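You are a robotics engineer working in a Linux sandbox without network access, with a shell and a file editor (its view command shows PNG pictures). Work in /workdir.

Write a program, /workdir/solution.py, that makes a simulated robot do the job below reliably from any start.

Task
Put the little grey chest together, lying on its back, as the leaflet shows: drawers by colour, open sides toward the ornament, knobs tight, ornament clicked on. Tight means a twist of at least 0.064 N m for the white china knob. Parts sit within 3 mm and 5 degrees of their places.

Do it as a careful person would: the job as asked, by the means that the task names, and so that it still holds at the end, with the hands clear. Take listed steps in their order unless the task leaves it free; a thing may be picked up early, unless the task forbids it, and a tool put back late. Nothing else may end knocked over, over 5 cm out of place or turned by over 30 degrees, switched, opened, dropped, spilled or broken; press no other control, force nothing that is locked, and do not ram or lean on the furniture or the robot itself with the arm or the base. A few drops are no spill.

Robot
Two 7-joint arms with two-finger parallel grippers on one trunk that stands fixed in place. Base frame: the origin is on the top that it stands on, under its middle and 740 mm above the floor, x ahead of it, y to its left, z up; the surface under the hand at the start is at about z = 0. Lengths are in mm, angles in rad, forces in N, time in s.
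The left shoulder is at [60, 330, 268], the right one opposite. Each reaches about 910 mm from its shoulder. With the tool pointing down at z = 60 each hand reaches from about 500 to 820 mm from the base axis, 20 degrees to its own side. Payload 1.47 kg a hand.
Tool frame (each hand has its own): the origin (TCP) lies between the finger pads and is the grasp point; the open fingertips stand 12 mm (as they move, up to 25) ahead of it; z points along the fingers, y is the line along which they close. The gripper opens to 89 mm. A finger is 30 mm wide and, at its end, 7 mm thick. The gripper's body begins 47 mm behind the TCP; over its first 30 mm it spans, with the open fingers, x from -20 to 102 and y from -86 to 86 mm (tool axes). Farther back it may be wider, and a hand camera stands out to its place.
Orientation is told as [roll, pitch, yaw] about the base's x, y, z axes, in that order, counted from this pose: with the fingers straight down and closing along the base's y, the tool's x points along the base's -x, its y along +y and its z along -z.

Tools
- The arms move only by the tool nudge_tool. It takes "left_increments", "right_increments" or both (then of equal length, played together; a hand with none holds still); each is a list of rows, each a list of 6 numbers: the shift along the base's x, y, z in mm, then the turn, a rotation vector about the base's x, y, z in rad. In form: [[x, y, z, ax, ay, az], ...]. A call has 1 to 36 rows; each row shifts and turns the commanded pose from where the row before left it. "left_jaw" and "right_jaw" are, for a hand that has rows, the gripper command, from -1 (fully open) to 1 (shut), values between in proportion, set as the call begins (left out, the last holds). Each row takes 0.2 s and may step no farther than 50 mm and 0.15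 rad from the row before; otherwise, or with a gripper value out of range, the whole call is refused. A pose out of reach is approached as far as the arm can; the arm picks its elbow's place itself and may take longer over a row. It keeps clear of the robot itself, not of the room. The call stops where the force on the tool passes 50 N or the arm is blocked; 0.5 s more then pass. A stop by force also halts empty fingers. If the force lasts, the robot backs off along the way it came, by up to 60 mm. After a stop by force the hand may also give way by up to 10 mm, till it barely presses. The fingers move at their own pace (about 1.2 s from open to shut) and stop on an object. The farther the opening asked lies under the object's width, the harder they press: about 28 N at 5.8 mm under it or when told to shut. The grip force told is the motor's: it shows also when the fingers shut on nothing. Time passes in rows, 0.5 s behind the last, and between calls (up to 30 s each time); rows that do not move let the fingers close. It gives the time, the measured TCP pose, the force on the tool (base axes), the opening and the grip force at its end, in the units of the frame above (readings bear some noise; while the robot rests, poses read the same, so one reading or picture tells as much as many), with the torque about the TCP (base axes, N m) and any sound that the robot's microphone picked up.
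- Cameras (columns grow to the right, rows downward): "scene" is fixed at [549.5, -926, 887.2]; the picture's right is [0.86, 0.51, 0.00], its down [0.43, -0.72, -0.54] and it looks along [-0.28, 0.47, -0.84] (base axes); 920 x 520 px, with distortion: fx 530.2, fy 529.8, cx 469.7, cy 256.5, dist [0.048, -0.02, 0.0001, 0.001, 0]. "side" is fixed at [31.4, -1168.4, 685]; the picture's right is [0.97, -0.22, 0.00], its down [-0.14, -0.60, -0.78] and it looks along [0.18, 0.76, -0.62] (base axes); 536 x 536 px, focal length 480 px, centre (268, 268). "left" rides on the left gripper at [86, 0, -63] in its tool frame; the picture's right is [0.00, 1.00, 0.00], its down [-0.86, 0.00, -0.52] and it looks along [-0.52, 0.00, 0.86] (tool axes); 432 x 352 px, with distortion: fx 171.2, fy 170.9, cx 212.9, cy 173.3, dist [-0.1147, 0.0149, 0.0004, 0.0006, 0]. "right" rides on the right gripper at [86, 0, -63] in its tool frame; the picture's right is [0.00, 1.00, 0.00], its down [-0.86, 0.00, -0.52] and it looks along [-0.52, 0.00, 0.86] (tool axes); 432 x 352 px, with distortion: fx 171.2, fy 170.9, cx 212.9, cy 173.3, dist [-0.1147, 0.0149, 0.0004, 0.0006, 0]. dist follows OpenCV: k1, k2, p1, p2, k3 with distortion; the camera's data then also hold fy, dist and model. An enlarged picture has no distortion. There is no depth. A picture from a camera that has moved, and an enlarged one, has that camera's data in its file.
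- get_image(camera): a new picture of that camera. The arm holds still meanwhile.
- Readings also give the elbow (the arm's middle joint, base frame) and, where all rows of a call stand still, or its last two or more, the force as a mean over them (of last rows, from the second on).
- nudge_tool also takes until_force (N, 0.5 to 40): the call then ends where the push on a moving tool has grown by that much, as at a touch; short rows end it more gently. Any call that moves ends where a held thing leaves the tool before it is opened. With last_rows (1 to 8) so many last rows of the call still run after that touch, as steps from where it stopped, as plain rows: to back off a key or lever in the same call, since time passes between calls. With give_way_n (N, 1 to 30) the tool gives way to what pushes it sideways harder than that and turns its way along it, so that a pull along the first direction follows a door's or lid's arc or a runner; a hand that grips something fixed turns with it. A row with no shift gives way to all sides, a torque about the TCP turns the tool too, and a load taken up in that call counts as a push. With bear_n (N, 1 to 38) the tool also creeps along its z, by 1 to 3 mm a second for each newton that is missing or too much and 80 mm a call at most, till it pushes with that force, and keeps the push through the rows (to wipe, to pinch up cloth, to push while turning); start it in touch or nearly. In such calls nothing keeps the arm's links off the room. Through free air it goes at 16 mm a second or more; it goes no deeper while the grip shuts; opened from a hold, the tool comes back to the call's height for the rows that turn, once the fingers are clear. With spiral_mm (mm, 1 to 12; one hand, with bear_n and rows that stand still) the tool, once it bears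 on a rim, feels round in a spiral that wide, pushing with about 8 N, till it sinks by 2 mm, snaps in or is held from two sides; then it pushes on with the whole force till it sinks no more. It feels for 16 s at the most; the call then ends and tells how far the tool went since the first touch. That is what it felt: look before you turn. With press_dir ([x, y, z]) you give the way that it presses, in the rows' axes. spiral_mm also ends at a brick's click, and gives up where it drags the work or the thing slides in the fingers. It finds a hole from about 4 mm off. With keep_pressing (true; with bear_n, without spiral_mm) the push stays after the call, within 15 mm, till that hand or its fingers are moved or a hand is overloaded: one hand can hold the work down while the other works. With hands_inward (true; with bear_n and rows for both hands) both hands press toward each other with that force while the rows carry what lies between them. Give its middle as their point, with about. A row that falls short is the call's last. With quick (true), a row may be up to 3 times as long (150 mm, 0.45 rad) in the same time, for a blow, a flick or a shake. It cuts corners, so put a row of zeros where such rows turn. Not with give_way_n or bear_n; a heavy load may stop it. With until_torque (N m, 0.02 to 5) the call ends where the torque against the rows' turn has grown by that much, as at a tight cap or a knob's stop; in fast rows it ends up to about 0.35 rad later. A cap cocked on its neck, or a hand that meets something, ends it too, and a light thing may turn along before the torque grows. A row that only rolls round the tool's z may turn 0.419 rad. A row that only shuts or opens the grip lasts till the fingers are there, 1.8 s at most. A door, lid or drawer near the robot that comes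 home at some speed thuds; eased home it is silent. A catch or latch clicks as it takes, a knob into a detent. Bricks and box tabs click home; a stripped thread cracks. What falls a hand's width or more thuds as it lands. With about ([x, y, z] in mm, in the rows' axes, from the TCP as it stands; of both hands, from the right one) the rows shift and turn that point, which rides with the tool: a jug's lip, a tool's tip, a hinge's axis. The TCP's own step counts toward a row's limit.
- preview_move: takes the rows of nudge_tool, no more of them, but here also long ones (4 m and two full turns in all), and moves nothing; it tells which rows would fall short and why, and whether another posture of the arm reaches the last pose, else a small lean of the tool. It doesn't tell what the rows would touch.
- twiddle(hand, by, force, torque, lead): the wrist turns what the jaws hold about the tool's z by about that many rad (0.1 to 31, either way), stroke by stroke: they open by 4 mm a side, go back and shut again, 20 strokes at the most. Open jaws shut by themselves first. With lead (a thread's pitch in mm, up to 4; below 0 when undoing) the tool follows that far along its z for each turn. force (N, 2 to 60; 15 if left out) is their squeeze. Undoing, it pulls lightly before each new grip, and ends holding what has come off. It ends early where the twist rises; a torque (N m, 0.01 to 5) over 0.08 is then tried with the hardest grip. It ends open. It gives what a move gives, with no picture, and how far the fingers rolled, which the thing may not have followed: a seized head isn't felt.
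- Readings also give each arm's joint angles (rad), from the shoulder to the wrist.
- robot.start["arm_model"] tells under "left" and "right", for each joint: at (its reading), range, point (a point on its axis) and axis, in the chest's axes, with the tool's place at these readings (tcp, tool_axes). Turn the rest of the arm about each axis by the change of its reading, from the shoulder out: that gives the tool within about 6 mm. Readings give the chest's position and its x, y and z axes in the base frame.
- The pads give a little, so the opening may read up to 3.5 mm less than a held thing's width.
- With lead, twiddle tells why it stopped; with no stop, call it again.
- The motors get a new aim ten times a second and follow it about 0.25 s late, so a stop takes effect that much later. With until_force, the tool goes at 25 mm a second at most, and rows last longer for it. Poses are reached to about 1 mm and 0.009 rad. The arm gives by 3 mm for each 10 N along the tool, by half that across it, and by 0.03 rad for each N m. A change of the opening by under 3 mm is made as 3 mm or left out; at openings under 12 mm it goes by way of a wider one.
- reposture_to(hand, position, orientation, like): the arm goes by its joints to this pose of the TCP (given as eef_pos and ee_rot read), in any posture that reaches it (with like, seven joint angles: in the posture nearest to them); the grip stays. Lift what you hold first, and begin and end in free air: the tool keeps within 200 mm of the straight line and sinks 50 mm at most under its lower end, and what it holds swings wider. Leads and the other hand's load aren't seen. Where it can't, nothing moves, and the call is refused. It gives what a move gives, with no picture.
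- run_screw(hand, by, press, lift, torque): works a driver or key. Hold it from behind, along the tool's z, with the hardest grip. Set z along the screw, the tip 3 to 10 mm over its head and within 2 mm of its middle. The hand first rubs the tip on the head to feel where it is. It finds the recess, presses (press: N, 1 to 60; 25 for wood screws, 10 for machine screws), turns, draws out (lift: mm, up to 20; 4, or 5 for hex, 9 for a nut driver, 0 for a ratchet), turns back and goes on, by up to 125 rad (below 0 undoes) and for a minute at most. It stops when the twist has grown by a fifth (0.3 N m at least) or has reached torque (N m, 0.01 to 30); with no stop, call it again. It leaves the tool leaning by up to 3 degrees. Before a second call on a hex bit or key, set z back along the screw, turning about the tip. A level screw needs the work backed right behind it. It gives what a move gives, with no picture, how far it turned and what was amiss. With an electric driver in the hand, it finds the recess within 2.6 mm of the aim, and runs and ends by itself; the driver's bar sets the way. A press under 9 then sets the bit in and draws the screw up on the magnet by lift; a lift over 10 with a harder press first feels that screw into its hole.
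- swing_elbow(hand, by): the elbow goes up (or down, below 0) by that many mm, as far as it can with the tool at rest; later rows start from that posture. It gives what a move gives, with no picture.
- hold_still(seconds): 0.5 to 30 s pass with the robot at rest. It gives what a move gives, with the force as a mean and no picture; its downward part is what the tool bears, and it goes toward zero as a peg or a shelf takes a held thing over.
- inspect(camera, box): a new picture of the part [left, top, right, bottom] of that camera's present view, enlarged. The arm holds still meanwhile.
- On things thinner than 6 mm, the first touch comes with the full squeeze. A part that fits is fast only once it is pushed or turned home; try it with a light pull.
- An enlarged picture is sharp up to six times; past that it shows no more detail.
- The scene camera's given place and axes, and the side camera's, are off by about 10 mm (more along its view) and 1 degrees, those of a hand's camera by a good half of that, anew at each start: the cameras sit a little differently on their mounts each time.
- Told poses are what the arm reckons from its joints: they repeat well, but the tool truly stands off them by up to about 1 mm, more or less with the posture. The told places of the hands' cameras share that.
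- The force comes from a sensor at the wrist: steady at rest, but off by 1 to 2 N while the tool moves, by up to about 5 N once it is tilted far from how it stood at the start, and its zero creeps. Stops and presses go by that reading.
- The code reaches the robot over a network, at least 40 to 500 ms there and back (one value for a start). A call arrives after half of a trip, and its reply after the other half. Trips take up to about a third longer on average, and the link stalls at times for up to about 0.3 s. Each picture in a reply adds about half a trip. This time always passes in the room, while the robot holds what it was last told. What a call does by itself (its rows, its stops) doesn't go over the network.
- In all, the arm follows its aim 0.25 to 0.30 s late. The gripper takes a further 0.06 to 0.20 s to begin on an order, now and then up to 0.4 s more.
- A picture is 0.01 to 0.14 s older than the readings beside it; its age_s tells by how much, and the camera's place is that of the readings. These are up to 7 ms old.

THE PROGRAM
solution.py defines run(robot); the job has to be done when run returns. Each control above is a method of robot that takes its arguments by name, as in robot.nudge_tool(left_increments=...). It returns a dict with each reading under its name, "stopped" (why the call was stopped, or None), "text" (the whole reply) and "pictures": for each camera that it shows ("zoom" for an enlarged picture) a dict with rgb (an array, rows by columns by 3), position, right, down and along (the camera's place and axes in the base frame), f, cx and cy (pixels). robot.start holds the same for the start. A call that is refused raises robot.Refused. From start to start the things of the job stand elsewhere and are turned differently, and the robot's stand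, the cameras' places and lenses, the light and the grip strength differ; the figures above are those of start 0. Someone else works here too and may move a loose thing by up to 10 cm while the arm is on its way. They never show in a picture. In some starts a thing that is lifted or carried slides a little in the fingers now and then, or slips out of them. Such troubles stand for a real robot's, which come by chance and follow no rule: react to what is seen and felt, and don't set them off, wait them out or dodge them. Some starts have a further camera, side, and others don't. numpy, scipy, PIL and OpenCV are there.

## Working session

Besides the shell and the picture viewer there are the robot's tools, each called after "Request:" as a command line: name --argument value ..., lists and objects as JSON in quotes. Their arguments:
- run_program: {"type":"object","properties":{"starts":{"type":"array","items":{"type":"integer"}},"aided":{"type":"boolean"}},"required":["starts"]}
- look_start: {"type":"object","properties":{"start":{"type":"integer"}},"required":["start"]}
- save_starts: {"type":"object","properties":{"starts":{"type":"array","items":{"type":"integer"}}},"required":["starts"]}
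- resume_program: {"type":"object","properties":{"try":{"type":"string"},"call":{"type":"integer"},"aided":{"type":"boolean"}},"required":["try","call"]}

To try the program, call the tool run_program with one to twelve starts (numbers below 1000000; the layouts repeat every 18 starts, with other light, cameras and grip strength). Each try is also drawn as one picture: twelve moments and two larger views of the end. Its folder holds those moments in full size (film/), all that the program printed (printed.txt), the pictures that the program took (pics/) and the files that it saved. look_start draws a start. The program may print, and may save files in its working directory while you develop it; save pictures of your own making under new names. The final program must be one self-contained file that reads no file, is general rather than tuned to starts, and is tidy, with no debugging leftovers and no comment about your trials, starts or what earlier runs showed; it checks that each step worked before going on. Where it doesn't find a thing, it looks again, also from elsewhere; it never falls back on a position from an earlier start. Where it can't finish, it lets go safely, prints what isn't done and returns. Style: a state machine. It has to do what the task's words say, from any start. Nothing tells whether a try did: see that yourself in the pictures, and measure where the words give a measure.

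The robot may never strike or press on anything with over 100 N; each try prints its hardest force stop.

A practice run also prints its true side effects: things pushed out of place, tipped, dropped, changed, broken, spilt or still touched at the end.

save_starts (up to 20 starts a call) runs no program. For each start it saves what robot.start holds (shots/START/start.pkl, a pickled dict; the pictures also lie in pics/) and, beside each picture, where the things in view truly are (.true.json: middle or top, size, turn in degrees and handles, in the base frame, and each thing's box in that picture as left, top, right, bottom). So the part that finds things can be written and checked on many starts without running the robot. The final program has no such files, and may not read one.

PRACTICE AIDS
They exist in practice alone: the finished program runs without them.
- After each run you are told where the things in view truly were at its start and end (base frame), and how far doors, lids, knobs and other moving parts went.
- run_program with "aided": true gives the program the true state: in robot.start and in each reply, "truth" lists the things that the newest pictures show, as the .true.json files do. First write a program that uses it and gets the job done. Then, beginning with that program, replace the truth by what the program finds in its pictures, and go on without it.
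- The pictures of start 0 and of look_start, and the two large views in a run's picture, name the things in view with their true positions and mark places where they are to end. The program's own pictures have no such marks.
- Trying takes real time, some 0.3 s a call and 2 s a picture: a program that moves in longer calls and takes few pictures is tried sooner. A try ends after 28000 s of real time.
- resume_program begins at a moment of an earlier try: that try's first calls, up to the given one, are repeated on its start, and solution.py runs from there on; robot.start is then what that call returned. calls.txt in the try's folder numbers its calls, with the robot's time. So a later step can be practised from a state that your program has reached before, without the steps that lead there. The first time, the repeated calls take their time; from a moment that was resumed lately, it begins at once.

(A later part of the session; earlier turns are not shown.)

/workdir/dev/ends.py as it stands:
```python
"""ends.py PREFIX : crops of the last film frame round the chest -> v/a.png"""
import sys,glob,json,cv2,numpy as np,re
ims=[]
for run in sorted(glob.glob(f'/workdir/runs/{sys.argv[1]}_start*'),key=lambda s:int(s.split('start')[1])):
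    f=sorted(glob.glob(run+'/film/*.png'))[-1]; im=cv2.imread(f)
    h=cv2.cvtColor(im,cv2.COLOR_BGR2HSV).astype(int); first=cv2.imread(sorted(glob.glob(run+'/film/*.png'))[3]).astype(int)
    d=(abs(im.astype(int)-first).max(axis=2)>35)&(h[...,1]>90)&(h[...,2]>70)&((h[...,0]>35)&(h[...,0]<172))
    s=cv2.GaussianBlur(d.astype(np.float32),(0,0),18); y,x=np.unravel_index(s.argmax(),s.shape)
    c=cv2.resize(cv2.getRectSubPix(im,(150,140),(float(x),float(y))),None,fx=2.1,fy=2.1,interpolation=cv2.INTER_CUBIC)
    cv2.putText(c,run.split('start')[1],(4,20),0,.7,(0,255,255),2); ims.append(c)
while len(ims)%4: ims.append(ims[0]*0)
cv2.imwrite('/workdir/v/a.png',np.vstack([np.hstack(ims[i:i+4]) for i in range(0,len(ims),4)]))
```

Request:
run_program --starts '[113,114,115,116,117,118,119,120,121,122]'

```text
start 113: the program ran to its end; ended at 2010 s after 680 calls; force stops 0; side effects: none; picture: runs/039_start113/film.png
truly, at the start (base frame, mm): little grey chest middle [296.0, 29.0, 39.0], turned -79.0 degrees; long divider middle [463.0, -205.0, 41.0], turned -99.0 degrees; short divider middle [384.0, -192.0, 41.0], turned -99.0 degrees; short divider middle [424.0, -199.0, 41.0], turned -99.0 degrees; small pink drawer middle [459.0, 160.0, 40.0], turned -26.0 degrees; small yellow drawer middle [216.0, 218.0, 40.0], turned -80.0 degrees; small green drawer middle [315.0, 250.0, 40.0], turned 99.0 degrees; small teal drawer middle [443.0, 369.0, 40.0], turned 17.0 degrees; small blue drawer middle [215.0, 330.0, 40.0], turned 166.0 degrees; small purple drawer middle [436.0, 274.0, 40.0], turned -134.0 degrees; white china knob middle [102.0, -80.0, 13.0], turned -171.0 degrees; white china knob middle [177.0, -236.0, 13.0], turned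 -93.0 degrees; white china knob middle [193.0, -317.0, 13.0], turned -138.0 degrees; white china knob middle [303.0, -159.0, 13.0], turned -69.0 degrees; white china knob middle [240.0, -184.0, 13.0], turned -68.0 degrees; white china knob middle [352.0, -292.0, 13.0], turned 178.0 degrees
truly, at the end (base frame, mm): little grey chest middle [296.0, 29.0, 39.0], turned -79.0 degrees; long divider middle [289.0, 27.0, 38.0], turned -79.0 degrees; short divider middle [283.0, 58.0, 38.0], turned 11.0 degrees; short divider middle [295.0, -4.0, 38.0], turned 11.0 degrees; small pink drawer middle [305.0, 95.0, 45.0], turned -79.0 degrees; small yellow drawer middle [317.0, 33.0, 45.0], turned -79.0 degrees; small green drawer middle [328.0, -30.0, 45.0], turned -79.0 degrees; small teal drawer middle [250.0, 85.0, 45.0], turned -79.0 degrees; small blue drawer middle [262.0, 22.0, 45.0], turned -78.0 degrees; small purple drawer middle [274.0, -41.0, 45.0], turned -78.0 degrees; white china knob middle [250.0, 85.0, 88.0], turned -128.0 degrees; white china knob middle [317.0, 33.0, 88.0], turned -81.0 degrees; white china knob middle [262.0, 22.0, 88.0], turned 84.0 degrees; white china knob middle [328.0, -30.0, 88.0], turned -57.0 degrees; white china knob middle [274.0, -41.0, 88.0], turned -56.0 degrees; white china knob middle [305.0, 95.0, 88.0], turned -141.0 degrees
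The chest is put together.

start 114: the program ran to its end; ended at 2169 s after 693 calls; force stops 0; side effects: none; picture: runs/039_start114/film.png
truly, at the start (base frame, mm): little grey chest middle [321.0, -406.0, 39.0], turned 175.0 degrees; long divider middle [467.0, -663.0, 41.0], turned -85.0 degrees; short divider middle [388.0, -671.0, 41.0], turned -85.0 degrees; short divider middle [428.0, -667.0, 41.0], turned -85.0 degrees; small pink drawer middle [432.0, -235.0, 40.0], turned -92.0 degrees; small yellow drawer middle [222.0, -241.0, 40.0], turned 31.0 degrees; small green drawer middle [310.0, -83.0, 40.0], turned 109.0 degrees; small teal drawer middle [478.0, -108.0, 40.0], turned 10.0 degrees; small blue drawer middle [107.0, -173.0, 40.0], turned -65.0 degrees; small purple drawer middle [327.0, -186.0, 40.0], turned -89.0 degrees; white china knob middle [121.0, -463.0, 13.0], turned -85.0 degrees; white china knob middle [168.0, -641.0, 13.0], turned 35.0 degrees; white china knob middle [210.0, -568.0, 13.0], turned 166.0 degrees; white china knob middle [397.0, -566.0, 13.0], turned 109.0 degrees; white china knob middle [275.0, -570.0, 13.0], turned 78.0 degrees; white china knob middle [349.0, -758.0, 13.0], turned -36.0 degrees
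truly, at the end (base frame, mm): little grey chest middle [321.0, -407.0, 39.0], turned 175.0 degrees; long divider middle [321.0, -400.0, 38.0], turned 175.0 degrees; short divider middle [289.0, -396.0, 38.0], turned -95.0 degrees; short divider middle [353.0, -403.0, 38.0], turned -95.0 degrees; small pink drawer middle [383.0, -434.0, 45.0], turned 175.0 degrees; small yellow drawer middle [319.0, -427.0, 45.0], turned 175.0 degrees; small green drawer middle [256.0, -421.0, 45.0], turned 175.0 degrees; small teal drawer middle [388.0, -378.0, 45.0], turned 175.0 degrees; small blue drawer middle [324.0, -372.0, 45.0], turned 175.0 degrees; small purple drawer middle [261.0, -366.0, 45.0], turned 174.0 degrees; white china knob middle [261.0, -366.0, 88.0], turned 148.0 degrees; white china knob middle [388.0, -378.0, 88.0], turned 91.0 degrees; white china knob middle [383.0, -434.0, 88.0], turned -139.0 degrees; white china knob middle [324.0, -372.0, 88.0], turned 134.0 degrees; white china knob middle [319.0, -427.0, 88.0], turned 104.0 degrees; white china knob middle [256.0, -421.0, 88.0], turned -12.0 degrees
AIM: the chest is not where it was
The chest is put together.

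start 115: the program ran to its end; ended at 2176 s after 664 calls; force stops 0; side effects: none; picture: runs/039_start115/film.png
truly, at the start (base frame, mm): little grey chest middle [359.0, 128.0, 39.0], turned -47.0 degrees; long divider middle [453.0, -156.0, 41.0], turned -102.0 degrees; short divider middle [375.0, -140.0, 41.0], turned -102.0 degrees; short divider middle [414.0, -148.0, 41.0], turned -102.0 degrees; small pink drawer middle [382.0, 331.0, 40.0], turned -81.0 degrees; small yellow drawer middle [192.0, 323.0, 40.0], turned -72.0 degrees; small green drawer middle [357.0, 436.0, 40.0], turned -14.0 degrees; small teal drawer middle [448.0, 454.0, 40.0], turned -149.0 degrees; small blue drawer middle [179.0, 441.0, 40.0], turned 85.0 degrees; small purple drawer middle [276.0, 346.0, 40.0], turned -14.0 degrees; white china knob middle [167.0, 49.0, 13.0], turned -73.0 degrees; white china knob middle [72.0, -90.0, 13.0], turned -93.0 degrees; white china knob middle [118.0, -143.0, 13.0], turned -100.0 degrees; white china knob middle [181.0, -38.0, 13.0], turned -126.0 degrees; white china knob middle [368.0, -43.0, 13.0], turned -174.0 degrees; white china knob middle [305.0, -95.0, 13.0], turned 68.0 degrees
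truly, at the end (base frame, mm): little grey chest middle [360.0, 129.0, 39.0], turned -47.0 degrees; long divider middle [355.0, 125.0, 38.0], turned -47.0 degrees; short divider middle [377.0, 101.0, 38.0], turned -137.0 degrees; short divider middle [333.0, 148.0, 38.0], turned -137.0 degrees; small pink drawer middle [331.0, 190.0, 45.0], turned -47.0 degrees; small yellow drawer middle [376.0, 144.0, 45.0], turned -46.0 degrees; small green drawer middle [419.0, 97.0, 45.0], turned -46.0 degrees; small teal drawer middle [291.0, 152.0, 45.0], turned -46.0 degrees; small blue drawer middle [335.0, 105.0, 45.0], turned -47.0 degrees; small purple drawer middle [379.0, 59.0, 45.0], turned -46.0 degrees; white china knob middle [419.0, 97.0, 88.0], turned -28.0 degrees; white china knob middle [291.0, 152.0, 88.0], turned 11.0 degrees; white china knob middle [335.0, 105.0, 88.0], turned -58.0 degrees; white china knob middle [331.0, 190.0, 88.0], turned -82.0 degrees; white china knob middle [379.0, 59.0, 88.0], turned -129.0 degrees; white china knob middle [376.0, 144.0, 88.0], turned 82.0 degrees
The chest is put together.

start 116: the program ran to its end; ended at 2272 s after 696 calls; force stops 0; side effects: none; picture: runs/039_start116/film.png
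truly, at the start (base frame, mm): little grey chest middle [323.0, -251.0, 39.0], turned -176.0 degrees; long divider middle [415.0, -447.0, 41.0], turned -56.0 degrees; short divider middle [349.0, -492.0, 41.0], turned -56.0 degrees; short divider middle [382.0, -470.0, 41.0], turned -56.0 degrees; small pink drawer middle [417.0, -103.0, 40.0], turned -69.0 degrees; small yellow drawer middle [84.0, -163.0, 40.0], turned -132.0 degrees; small green drawer middle [198.0, -75.0, 40.0], turned 107.0 degrees; small teal drawer middle [301.0, 44.0, 40.0], turned -92.0 degrees; small blue drawer middle [165.0, 37.0, 40.0], turned -11.0 degrees; small purple drawer middle [307.0, -92.0, 40.0], turned -107.0 degrees; white china knob middle [166.0, -451.0, 13.0], turned -136.0 degrees; white china knob middle [131.0, -535.0, 13.0], turned 53.0 degrees; white china knob middle [200.0, -651.0, 13.0], turned 177.0 degrees; white china knob middle [151.0, -384.0, 13.0], turned -2.0 degrees; white china knob middle [272.0, -402.0, 13.0], turned -77.0 degrees; white china knob middle [251.0, -536.0, 13.0], turned -92.0 degrees
truly, at the end (base frame, mm): little grey chest middle [324.0, -251.0, 39.0], turned -176.0 degrees; long divider middle [323.0, -245.0, 38.0], turned 4.0 degrees; short divider middle [291.0, -246.0, 38.0], turned -86.0 degrees; short divider middle [355.0, -242.0, 38.0], turned -86.0 degrees; small pink drawer middle [389.0, -268.0, 45.0], turned -176.0 degrees; small yellow drawer middle [325.0, -272.0, 45.0], turned -176.0 degrees; small green drawer middle [261.0, -276.0, 45.0], turned -176.0 degrees; small teal drawer middle [385.0, -213.0, 45.0], turned -175.0 degrees; small blue drawer middle [322.0, -216.0, 45.0], turned -176.0 degrees; small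 purple drawer middle [257.0, -221.0, 45.0], turned -175.0 degrees; white china knob middle [257.0, -221.0, 88.0], turned -71.0 degrees; white china knob middle [322.0, -216.0, 88.0], turned -63.0 degrees; white china knob middle [325.0, -272.0, 88.0], turned -118.0 degrees; white china knob middle [389.0, -268.0, 88.0], turned 2.0 degrees; white china knob middle [385.0, -213.0, 88.0], turned -10.0 degrees; white china knob middle [261.0, -276.0, 88.0], turned -29.0 degrees
The chest is put together.

start 117: the program ran to its end; ended at 1909 s after 637 calls; force stops 0; side effects: none; picture: runs/039_start117/film.png
truly, at the start (base frame, mm): little grey chest middle [316.0, -23.0, 39.0], turned -93.0 degrees; long divider middle [426.0, -285.0, 41.0], turned -88.0 degrees; short divider middle [346.0, -288.0, 41.0], turned -88.0 degrees; short divider middle [386.0, -287.0, 41.0], turned -88.0 degrees; small pink drawer middle [404.0, 156.0, 40.0], turned -89.0 degrees; small yellow drawer middle [113.0, 78.0, 40.0], turned 53.0 degrees; small green drawer middle [270.0, 281.0, 40.0], turned -18.0 degrees; small teal drawer middle [459.0, 280.0, 40.0], turned 67.0 degrees; small blue drawer middle [200.0, 159.0, 40.0], turned 7.0 degrees; small purple drawer middle [314.0, 160.0, 40.0], turned -82.0 degrees; white china knob middle [241.0, -209.0, 13.0], turned -139.0 degrees; white china knob middle [79.0, -97.0, 13.0], turned -105.0 degrees; white china knob middle [176.0, -158.0, 13.0], turned 168.0 degrees; white china knob middle [335.0, -171.0, 13.0], turned -4.0 degrees; white china knob middle [284.0, -258.0, 13.0], turned 0.0 degrees; white china knob middle [265.0, -340.0, 13.0], turned -115.0 degrees
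truly, at the end (base frame, mm): little grey chest middle [317.0, -22.0, 39.0], turned -94.0 degrees; long divider middle [310.0, -22.0, 38.0], turned -94.0 degrees; short divider middle [313.0, 10.0, 38.0], turned -4.0 degrees; short divider middle [308.0, -54.0, 38.0], turned -4.0 degrees; small pink drawer middle [343.0, 40.0, 45.0], turned -94.0 degrees; small yellow drawer middle [338.0, -24.0, 45.0], turned -94.0 degrees; small green drawer middle [334.0, -88.0, 45.0], turned -93.0 degrees; small teal drawer middle [287.0, 44.0, 45.0], turned -94.0 degrees; small blue drawer middle [282.0, -20.0, 45.0], turned -93.0 degrees; small purple drawer middle [278.0, -83.0, 45.0], turned -94.0 degrees; white china knob middle [343.0, 40.0, 88.0], turned -114.0 degrees; white china knob middle [287.0, 44.0, 88.0], turned -78.0 degrees; white china knob middle [278.0, -83.0, 88.0], turned 165.0 degrees; white china knob middle [282.0, -20.0, 88.0], turned 22.0 degrees; white china knob middle [334.0, -88.0, 88.0], turned -3.0 degrees; white china knob middle [338.0, -24.0, 88.0], turned 61.0 degrees
The chest is put together.

start 118: the program ran to its end; ended at 2030 s after 695 calls; force stops 0; side effects: none; picture: runs/039_start118/film.png
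truly, at the start (base frame, mm): little grey chest middle [317.0, 32.0, 39.0], turned -89.0 degrees; long divider middle [423.0, -205.0, 41.0], turned -96.0 degrees; short divider middle [344.0, -197.0, 41.0], turned -96.0 degrees; short divider middle [384.0, -201.0, 41.0], turned -96.0 degrees; small pink drawer middle [428.0, 203.0, 40.0], turned -84.0 degrees; small yellow drawer middle [121.0, 143.0, 40.0], turned -125.0 degrees; small green drawer middle [382.0, 346.0, 40.0], turned -40.0 degrees; small teal drawer middle [533.0, 303.0, 40.0], turned -11.0 degrees; small blue drawer middle [293.0, 302.0, 40.0], turned 157.0 degrees; small purple drawer middle [325.0, 217.0, 40.0], turned -157.0 degrees; white china knob middle [90.0, -46.0, 13.0], turned -140.0 degrees; white china knob middle [34.0, -112.0, 13.0], turned -1.0 degrees; white china knob middle [226.0, -281.0, 13.0], turned -146.0 degrees; white china knob middle [181.0, -59.0, 13.0], turned 103.0 degrees; white china knob middle [182.0, -130.0, 13.0], turned 87.0 degrees; white china knob middle [373.0, -312.0, 13.0], turned -17.0 degrees
truly, at the end (base frame, mm): little grey chest middle [317.0, 33.0, 39.0], turned -90.0 degrees; long divider middle [311.0, 33.0, 38.0], turned -90.0 degrees; short divider middle [310.0, 65.0, 38.0], turned 0.0 degrees; short divider middle [310.0, 1.0, 38.0], turned 0.0 degrees; small pink drawer middle [338.0, 97.0, 45.0], turned -89.0 degrees; small yellow drawer middle [338.0, 33.0, 45.0], turned -90.0 degrees; small green drawer middle [338.0, -31.0, 45.0], turned -90.0 degrees; small teal drawer middle [282.0, 97.0, 45.0], turned -90.0 degrees; small blue drawer middle [282.0, 33.0, 45.0], turned -89.0 degrees; small purple drawer middle [283.0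, -31.0, 45.0], turned -89.0 degrees; white china knob middle [283.0, -31.0, 88.0], turned -163.0 degrees; white china knob middle [282.0, 97.0, 88.0], turned 151.0 degrees; white china knob middle [338.0, -31.0, 88.0], turned -145.0 degrees; white china knob middle [338.0, 97.0, 88.0], turned 135.0 degrees; white china knob middle [282.0, 33.0, 88.0], turned 118.0 degrees; white china knob middle [338.0, 33.0, 88.0], turned 43.0 degrees
The chest is put together.

start 119: the program ran to its end; ended at 2105 s after 726 calls; force stops 0; side effects: none; picture: runs/039_start119/film.png
truly, at the start (base frame, mm): little grey chest middle [320.0, 79.0, 39.0], turned 178.0 degrees; long divider middle [425.0, -235.0, 41.0], turned -90.0 degrees; short divider middle [345.0, -235.0, 41.0], turned -90.0 degrees; short divider middle [385.0, -235.0, 41.0], turned -90.0 degrees; small pink drawer middle [447.0, 225.0, 40.0], turned -153.0 degrees; small yellow drawer middle [147.0, 208.0, 40.0], turned -123.0 degrees; small green drawer middle [346.0, 309.0, 40.0], turned 96.0 degrees; small teal drawer middle [456.0, 364.0, 40.0], turned -155.0 degrees; small blue drawer middle [227.0, 303.0, 40.0], turned 127.0 degrees; small purple drawer middle [279.0, 214.0, 40.0], turned -88.0 degrees; white china knob middle [192.0, -175.0, 13.0], turned -141.0 degrees; white china knob middle [181.0, -244.0, 13.0], turned -103.0 degrees; white china knob middle [222.0, -323.0, 13.0], turned -145.0 degrees; white china knob middle [195.0, -120.0, 13.0], turned -135.0 degrees; white china knob middle [365.0, -105.0, 13.0], turned -156.0 degrees; white china knob middle [341.0, -380.0, 13.0], turned -166.0 degrees
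truly, at the end (base frame, mm): little grey chest middle [320.0, 79.0, 39.0], turned 178.0 degrees; long divider middle [320.0, 85.0, 38.0], turned -2.0 degrees; short divider middle [352.0, 85.0, 38.0], turned -92.0 degrees; short divider middle [288.0, 87.0, 38.0], turned -92.0 degrees; small pink drawer middle [383.0, 56.0, 45.0], turned 179.0 degrees; small yellow drawer middle [319.0, 58.0, 45.0], turned 178.0 degrees; small green drawer middle [255.0, 60.0, 45.0], turned 179.0 degrees; small teal drawer middle [385.0, 111.0, 45.0], turned 179.0 degrees; small blue drawer middle [321.0, 113.0, 45.0], turned 179.0 degrees; small purple drawer middle [257.0, 115.0, 45.0], turned 179.0 degrees; white china knob middle [255.0, 60.0, 88.0], turned -112.0 degrees; white china knob middle [383.0, 56.0, 88.0], turned -74.0 degrees; white china knob middle [257.0, 115.0, 88.0], turned 95.0 degrees; white china knob middle [385.0, 111.0, 88.0], turned -105.0 degrees; white china knob middle [321.0, 113.0, 88.0], turned -127.0 degrees; white china knob middle [319.0, 58.0, 88.0], turned -108.0 degrees
The chest is put together.

start 120: the program ran to its end; ended at 2033 s after 676 calls; force stops 0; side effects: none; picture: runs/039_start120/film.png
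truly, at the start (base frame, mm): little grey chest middle [356.0, 101.0, 39.0], turned -92.0 degrees; long divider middle [421.0, -147.0, 41.0], turned -69.0 degrees; short divider middle [346.0, -175.0, 41.0], turned -69.0 degrees; short divider middle [384.0, -161.0, 41.0], turned -69.0 degrees; small pink drawer middle [405.0, 292.0, 40.0], turned 68.0 degrees; small yellow drawer middle [191.0, 297.0, 40.0], turned 162.0 degrees; small green drawer middle [338.0, 436.0, 40.0], turned -80.0 degrees; small teal drawer middle [435.0, 413.0, 40.0], turned -66.0 degrees; small blue drawer middle [213.0, 379.0, 40.0], turned 15.0 degrees; small purple drawer middle [302.0, 276.0, 40.0], turned -95.0 degrees; white china knob middle [198.0, -8.0, 13.0], turned 77.0 degrees; white china knob middle [187.0, -100.0, 13.0], turned -68.0 degrees; white china knob middle [83.0, -35.0, 13.0], turned -101.0 degrees; white china knob middle [196.0, 83.0, 13.0], turned -174.0 degrees; white china knob middle [206.0, -54.0, 13.0], turned -96.0 degrees; white china knob middle [279.0, -205.0, 13.0], turned -84.0 degrees
truly, at the end (base frame, mm): little grey chest middle [355.0, 101.0, 39.0], turned -93.0 degrees; long divider middle [349.0, 101.0, 38.0], turned -93.0 degrees; short divider middle [347.0, 69.0, 38.0], turned -3.0 degrees; short divider middle [350.0, 133.0, 38.0], turned -3.0 degrees; small pink drawer middle [380.0, 164.0, 45.0], turned -92.0 degrees; small yellow drawer middle [376.0, 100.0, 45.0], turned -93.0 degrees; small green drawer middle [373.0, 36.0, 45.0], turned -93.0 degrees; small teal drawer middle [324.0, 167.0, 45.0], turned -93.0 degrees; small blue drawer middle [321.0, 103.0, 45.0], turned -93.0 degrees; small purple drawer middle [318.0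, 39.0, 45.0], turned -93.0 degrees; white china knob middle [380.0, 164.0, 88.0], turned 113.0 degrees; white china knob middle [318.0, 39.0, 88.0], turned -40.0 degrees; white china knob middle [324.0, 167.0, 88.0], turned -164.0 degrees; white china knob middle [321.0, 103.0, 88.0], turned -177.0 degrees; white china knob middle [376.0, 100.0, 88.0], turned -70.0 degrees; white china knob middle [373.0, 36.0, 88.0], turned -57.0 degrees
The chest is put together.

start 121: the program ran to its end; ended at 2118 s after 751 calls; force stops 0; side effects: none; picture: runs/039_start121/film.png
truly, at the start (base frame, mm): little grey chest middle [270.0, -244.0, 39.0], turned -90.0 degrees; long divider middle [425.0, -529.0, 41.0], turned -88.0 degrees; short divider middle [345.0, -531.0, 41.0], turned -88.0 degrees; short divider middle [385.0, -530.0, 41.0], turned -88.0 degrees; small pink drawer middle [427.0, -81.0, 40.0], turned -52.0 degrees; small yellow drawer middle [124.0, 16.0, 40.0], turned 68.0 degrees; small green drawer middle [308.0, 5.0, 40.0], turned -163.0 degrees; small teal drawer middle [428.0, 59.0, 40.0], turned -167.0 degrees; small blue drawer middle [117.0, -88.0, 40.0], turned -96.0 degrees; small purple drawer middle [325.0, -81.0, 40.0], turned -75.0 degrees; white china knob middle [147.0, -386.0, 13.0], turned 160.0 degrees; white china knob middle [61.0, -426.0, 13.0], turned 157.0 degrees; white china knob middle [154.0, -597.0, 13.0], turned -15.0 degrees; white china knob middle [263.0, -431.0, 13.0], turned -119.0 degrees; white china knob middle [242.0, -494.0, 13.0], turned 139.0 degrees; white china knob middle [220.0, -560.0, 13.0], turned 163.0 degrees
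truly, at the end (base frame, mm): little grey chest middle [273.0, -244.0, 39.0], turned -92.0 degrees; long divider middle [266.0, -243.0, 38.0], turned -92.0 degrees; short divider middle [265.0, -276.0, 38.0], turned -2.0 degrees; short divider middle [267.0, -212.0, 38.0], turned -2.0 degrees; small pink drawer middle [295.0, -181.0, 45.0], turned -92.0 degrees; small yellow drawer middle [294.0, -244.0, 45.0], turned -91.0 degrees; small green drawer middle [292.0, -308.0, 45.0], turned -92.0 degrees; small teal drawer middle [240.0, -179.0, 45.0], turned -90.0 degrees; small blue drawer middle [238.0, -243.0, 45.0], turned -92.0 degrees; small purple drawer middle [236.0, -307.0, 45.0], turned -91.0 degrees; white china knob middle [236.0, -307.0, 88.0], turned -24.0 degrees; white china knob middle [240.0, -179.0, 88.0], turned -113.0 degrees; white china knob middle [238.0, -243.0, 88.0], turned 104.0 degrees; white china knob middle [295.0, -181.0, 88.0], turned -94.0 degrees; white china knob middle [292.0, -308.0, 88.0], turned -164.0 degrees; white china knob middle [294.0, -244.0, 88.0], turned -108.0 degrees
The chest is put together.

start 122: the program ran to its end; ended at 2024 s after 710 calls; force stops 0; side effects: none; picture: runs/039_start122/film.png
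truly, at the start (base frame, mm): little grey chest middle [335.0, 218.0, 39.0], turned -92.0 degrees; long divider middle [422.0, -6.0, 41.0], turned -82.0 degrees; short divider middle [343.0, -18.0, 41.0], turned -82.0 degrees; short divider middle [382.0, -12.0, 41.0], turned -82.0 degrees; small pink drawer middle [416.0, 387.0, 40.0], turned 46.0 degrees; small yellow drawer middle [220.0, 418.0, 40.0], turned 105.0 degrees; small green drawer middle [321.0, 505.0, 40.0], turned -118.0 degrees; small teal drawer middle [449.0, 507.0, 40.0], turned -99.0 degrees; small blue drawer middle [125.0, 417.0, 40.0], turned 144.0 degrees; small purple drawer middle [327.0, 385.0, 40.0], turned -79.0 degrees; white china knob middle [183.0, 142.0, 13.0], turned 73.0 degrees; white china knob middle [135.0, 1.0, 13.0], turned 145.0 degrees; white china knob middle [285.0, -122.0, 13.0], turned -66.0 degrees; white china knob middle [283.0, 68.0, 13.0], turned -95.0 degrees; white china knob middle [212.0, 88.0, 13.0], turned -85.0 degrees; white china knob middle [200.0, -45.0, 13.0], turned -64.0 degrees
truly, at the end (base frame, mm): little grey chest middle [335.0, 218.0, 39.0], turned -92.0 degrees; long divider middle [329.0, 218.0, 38.0], turned -92.0 degrees; short divider middle [329.0, 250.0, 38.0], turned -2.0 degrees; short divider middle [327.0, 186.0, 38.0], turned -2.0 degrees; small pink drawer middle [358.0, 282.0, 45.0], turned -91.0 degrees; small yellow drawer middle [356.0, 218.0, 45.0], turned -91.0 degrees; small green drawer middle [355.0, 154.0, 45.0], turned -91.0 degrees; small teal drawer middle [303.0, 283.0, 45.0], turned -92.0 degrees; small blue drawer middle [301.0, 219.0, 45.0], turned -91.0 degrees; small purple drawer middle [299.0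, 156.0, 45.0], turned -92.0 degrees; white china knob middle [356.0, 218.0, 88.0], turned 62.0 degrees; white china knob middle [303.0, 283.0, 88.0], turned -147.0 degrees; white china knob middle [355.0, 154.0, 88.0], turned -36.0 degrees; white china knob middle [301.0, 219.0, 88.0], turned -35.0 degrees; white china knob middle [358.0, 282.0, 88.0], turned -25.0 degrees; white china knob middle [299.0, 156.0, 88.0], turned -35.0 degrees
PICK: what lies there does not look like the blue drawer
PICK: the teal drawer's knob is not where it was
The chest is put together.
```

```bash
cd /workdir && cmp solution.py dev/final_039.py && echo same && python dev/ends.py 039; ls v/a.png; ls runs | grep 039
```

```text
same
v/a.png
039_start113
039_start114
039_start115
039_start116
039_start117
039_start118
039_start119
039_start120
039_start121
039_start122
```

View /workdir/v/a.png

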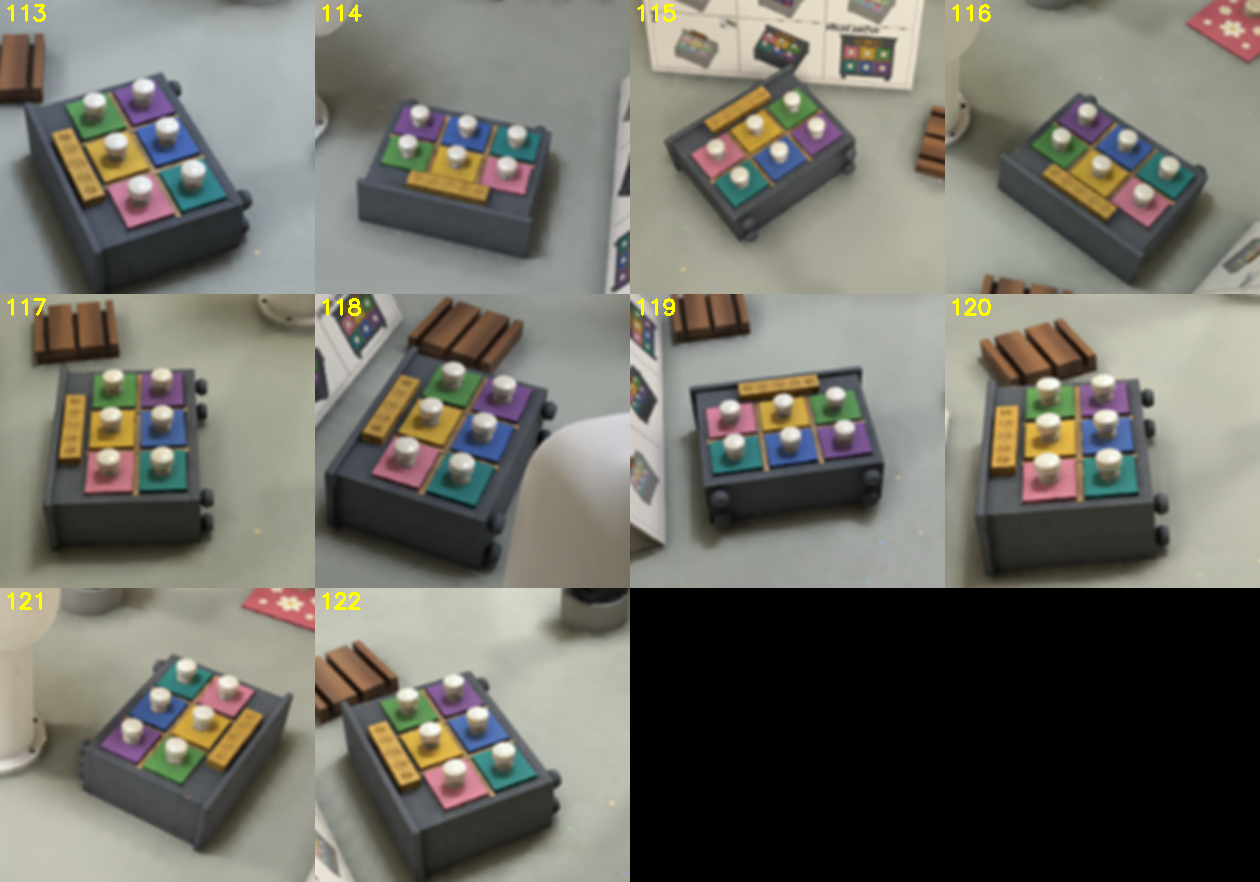

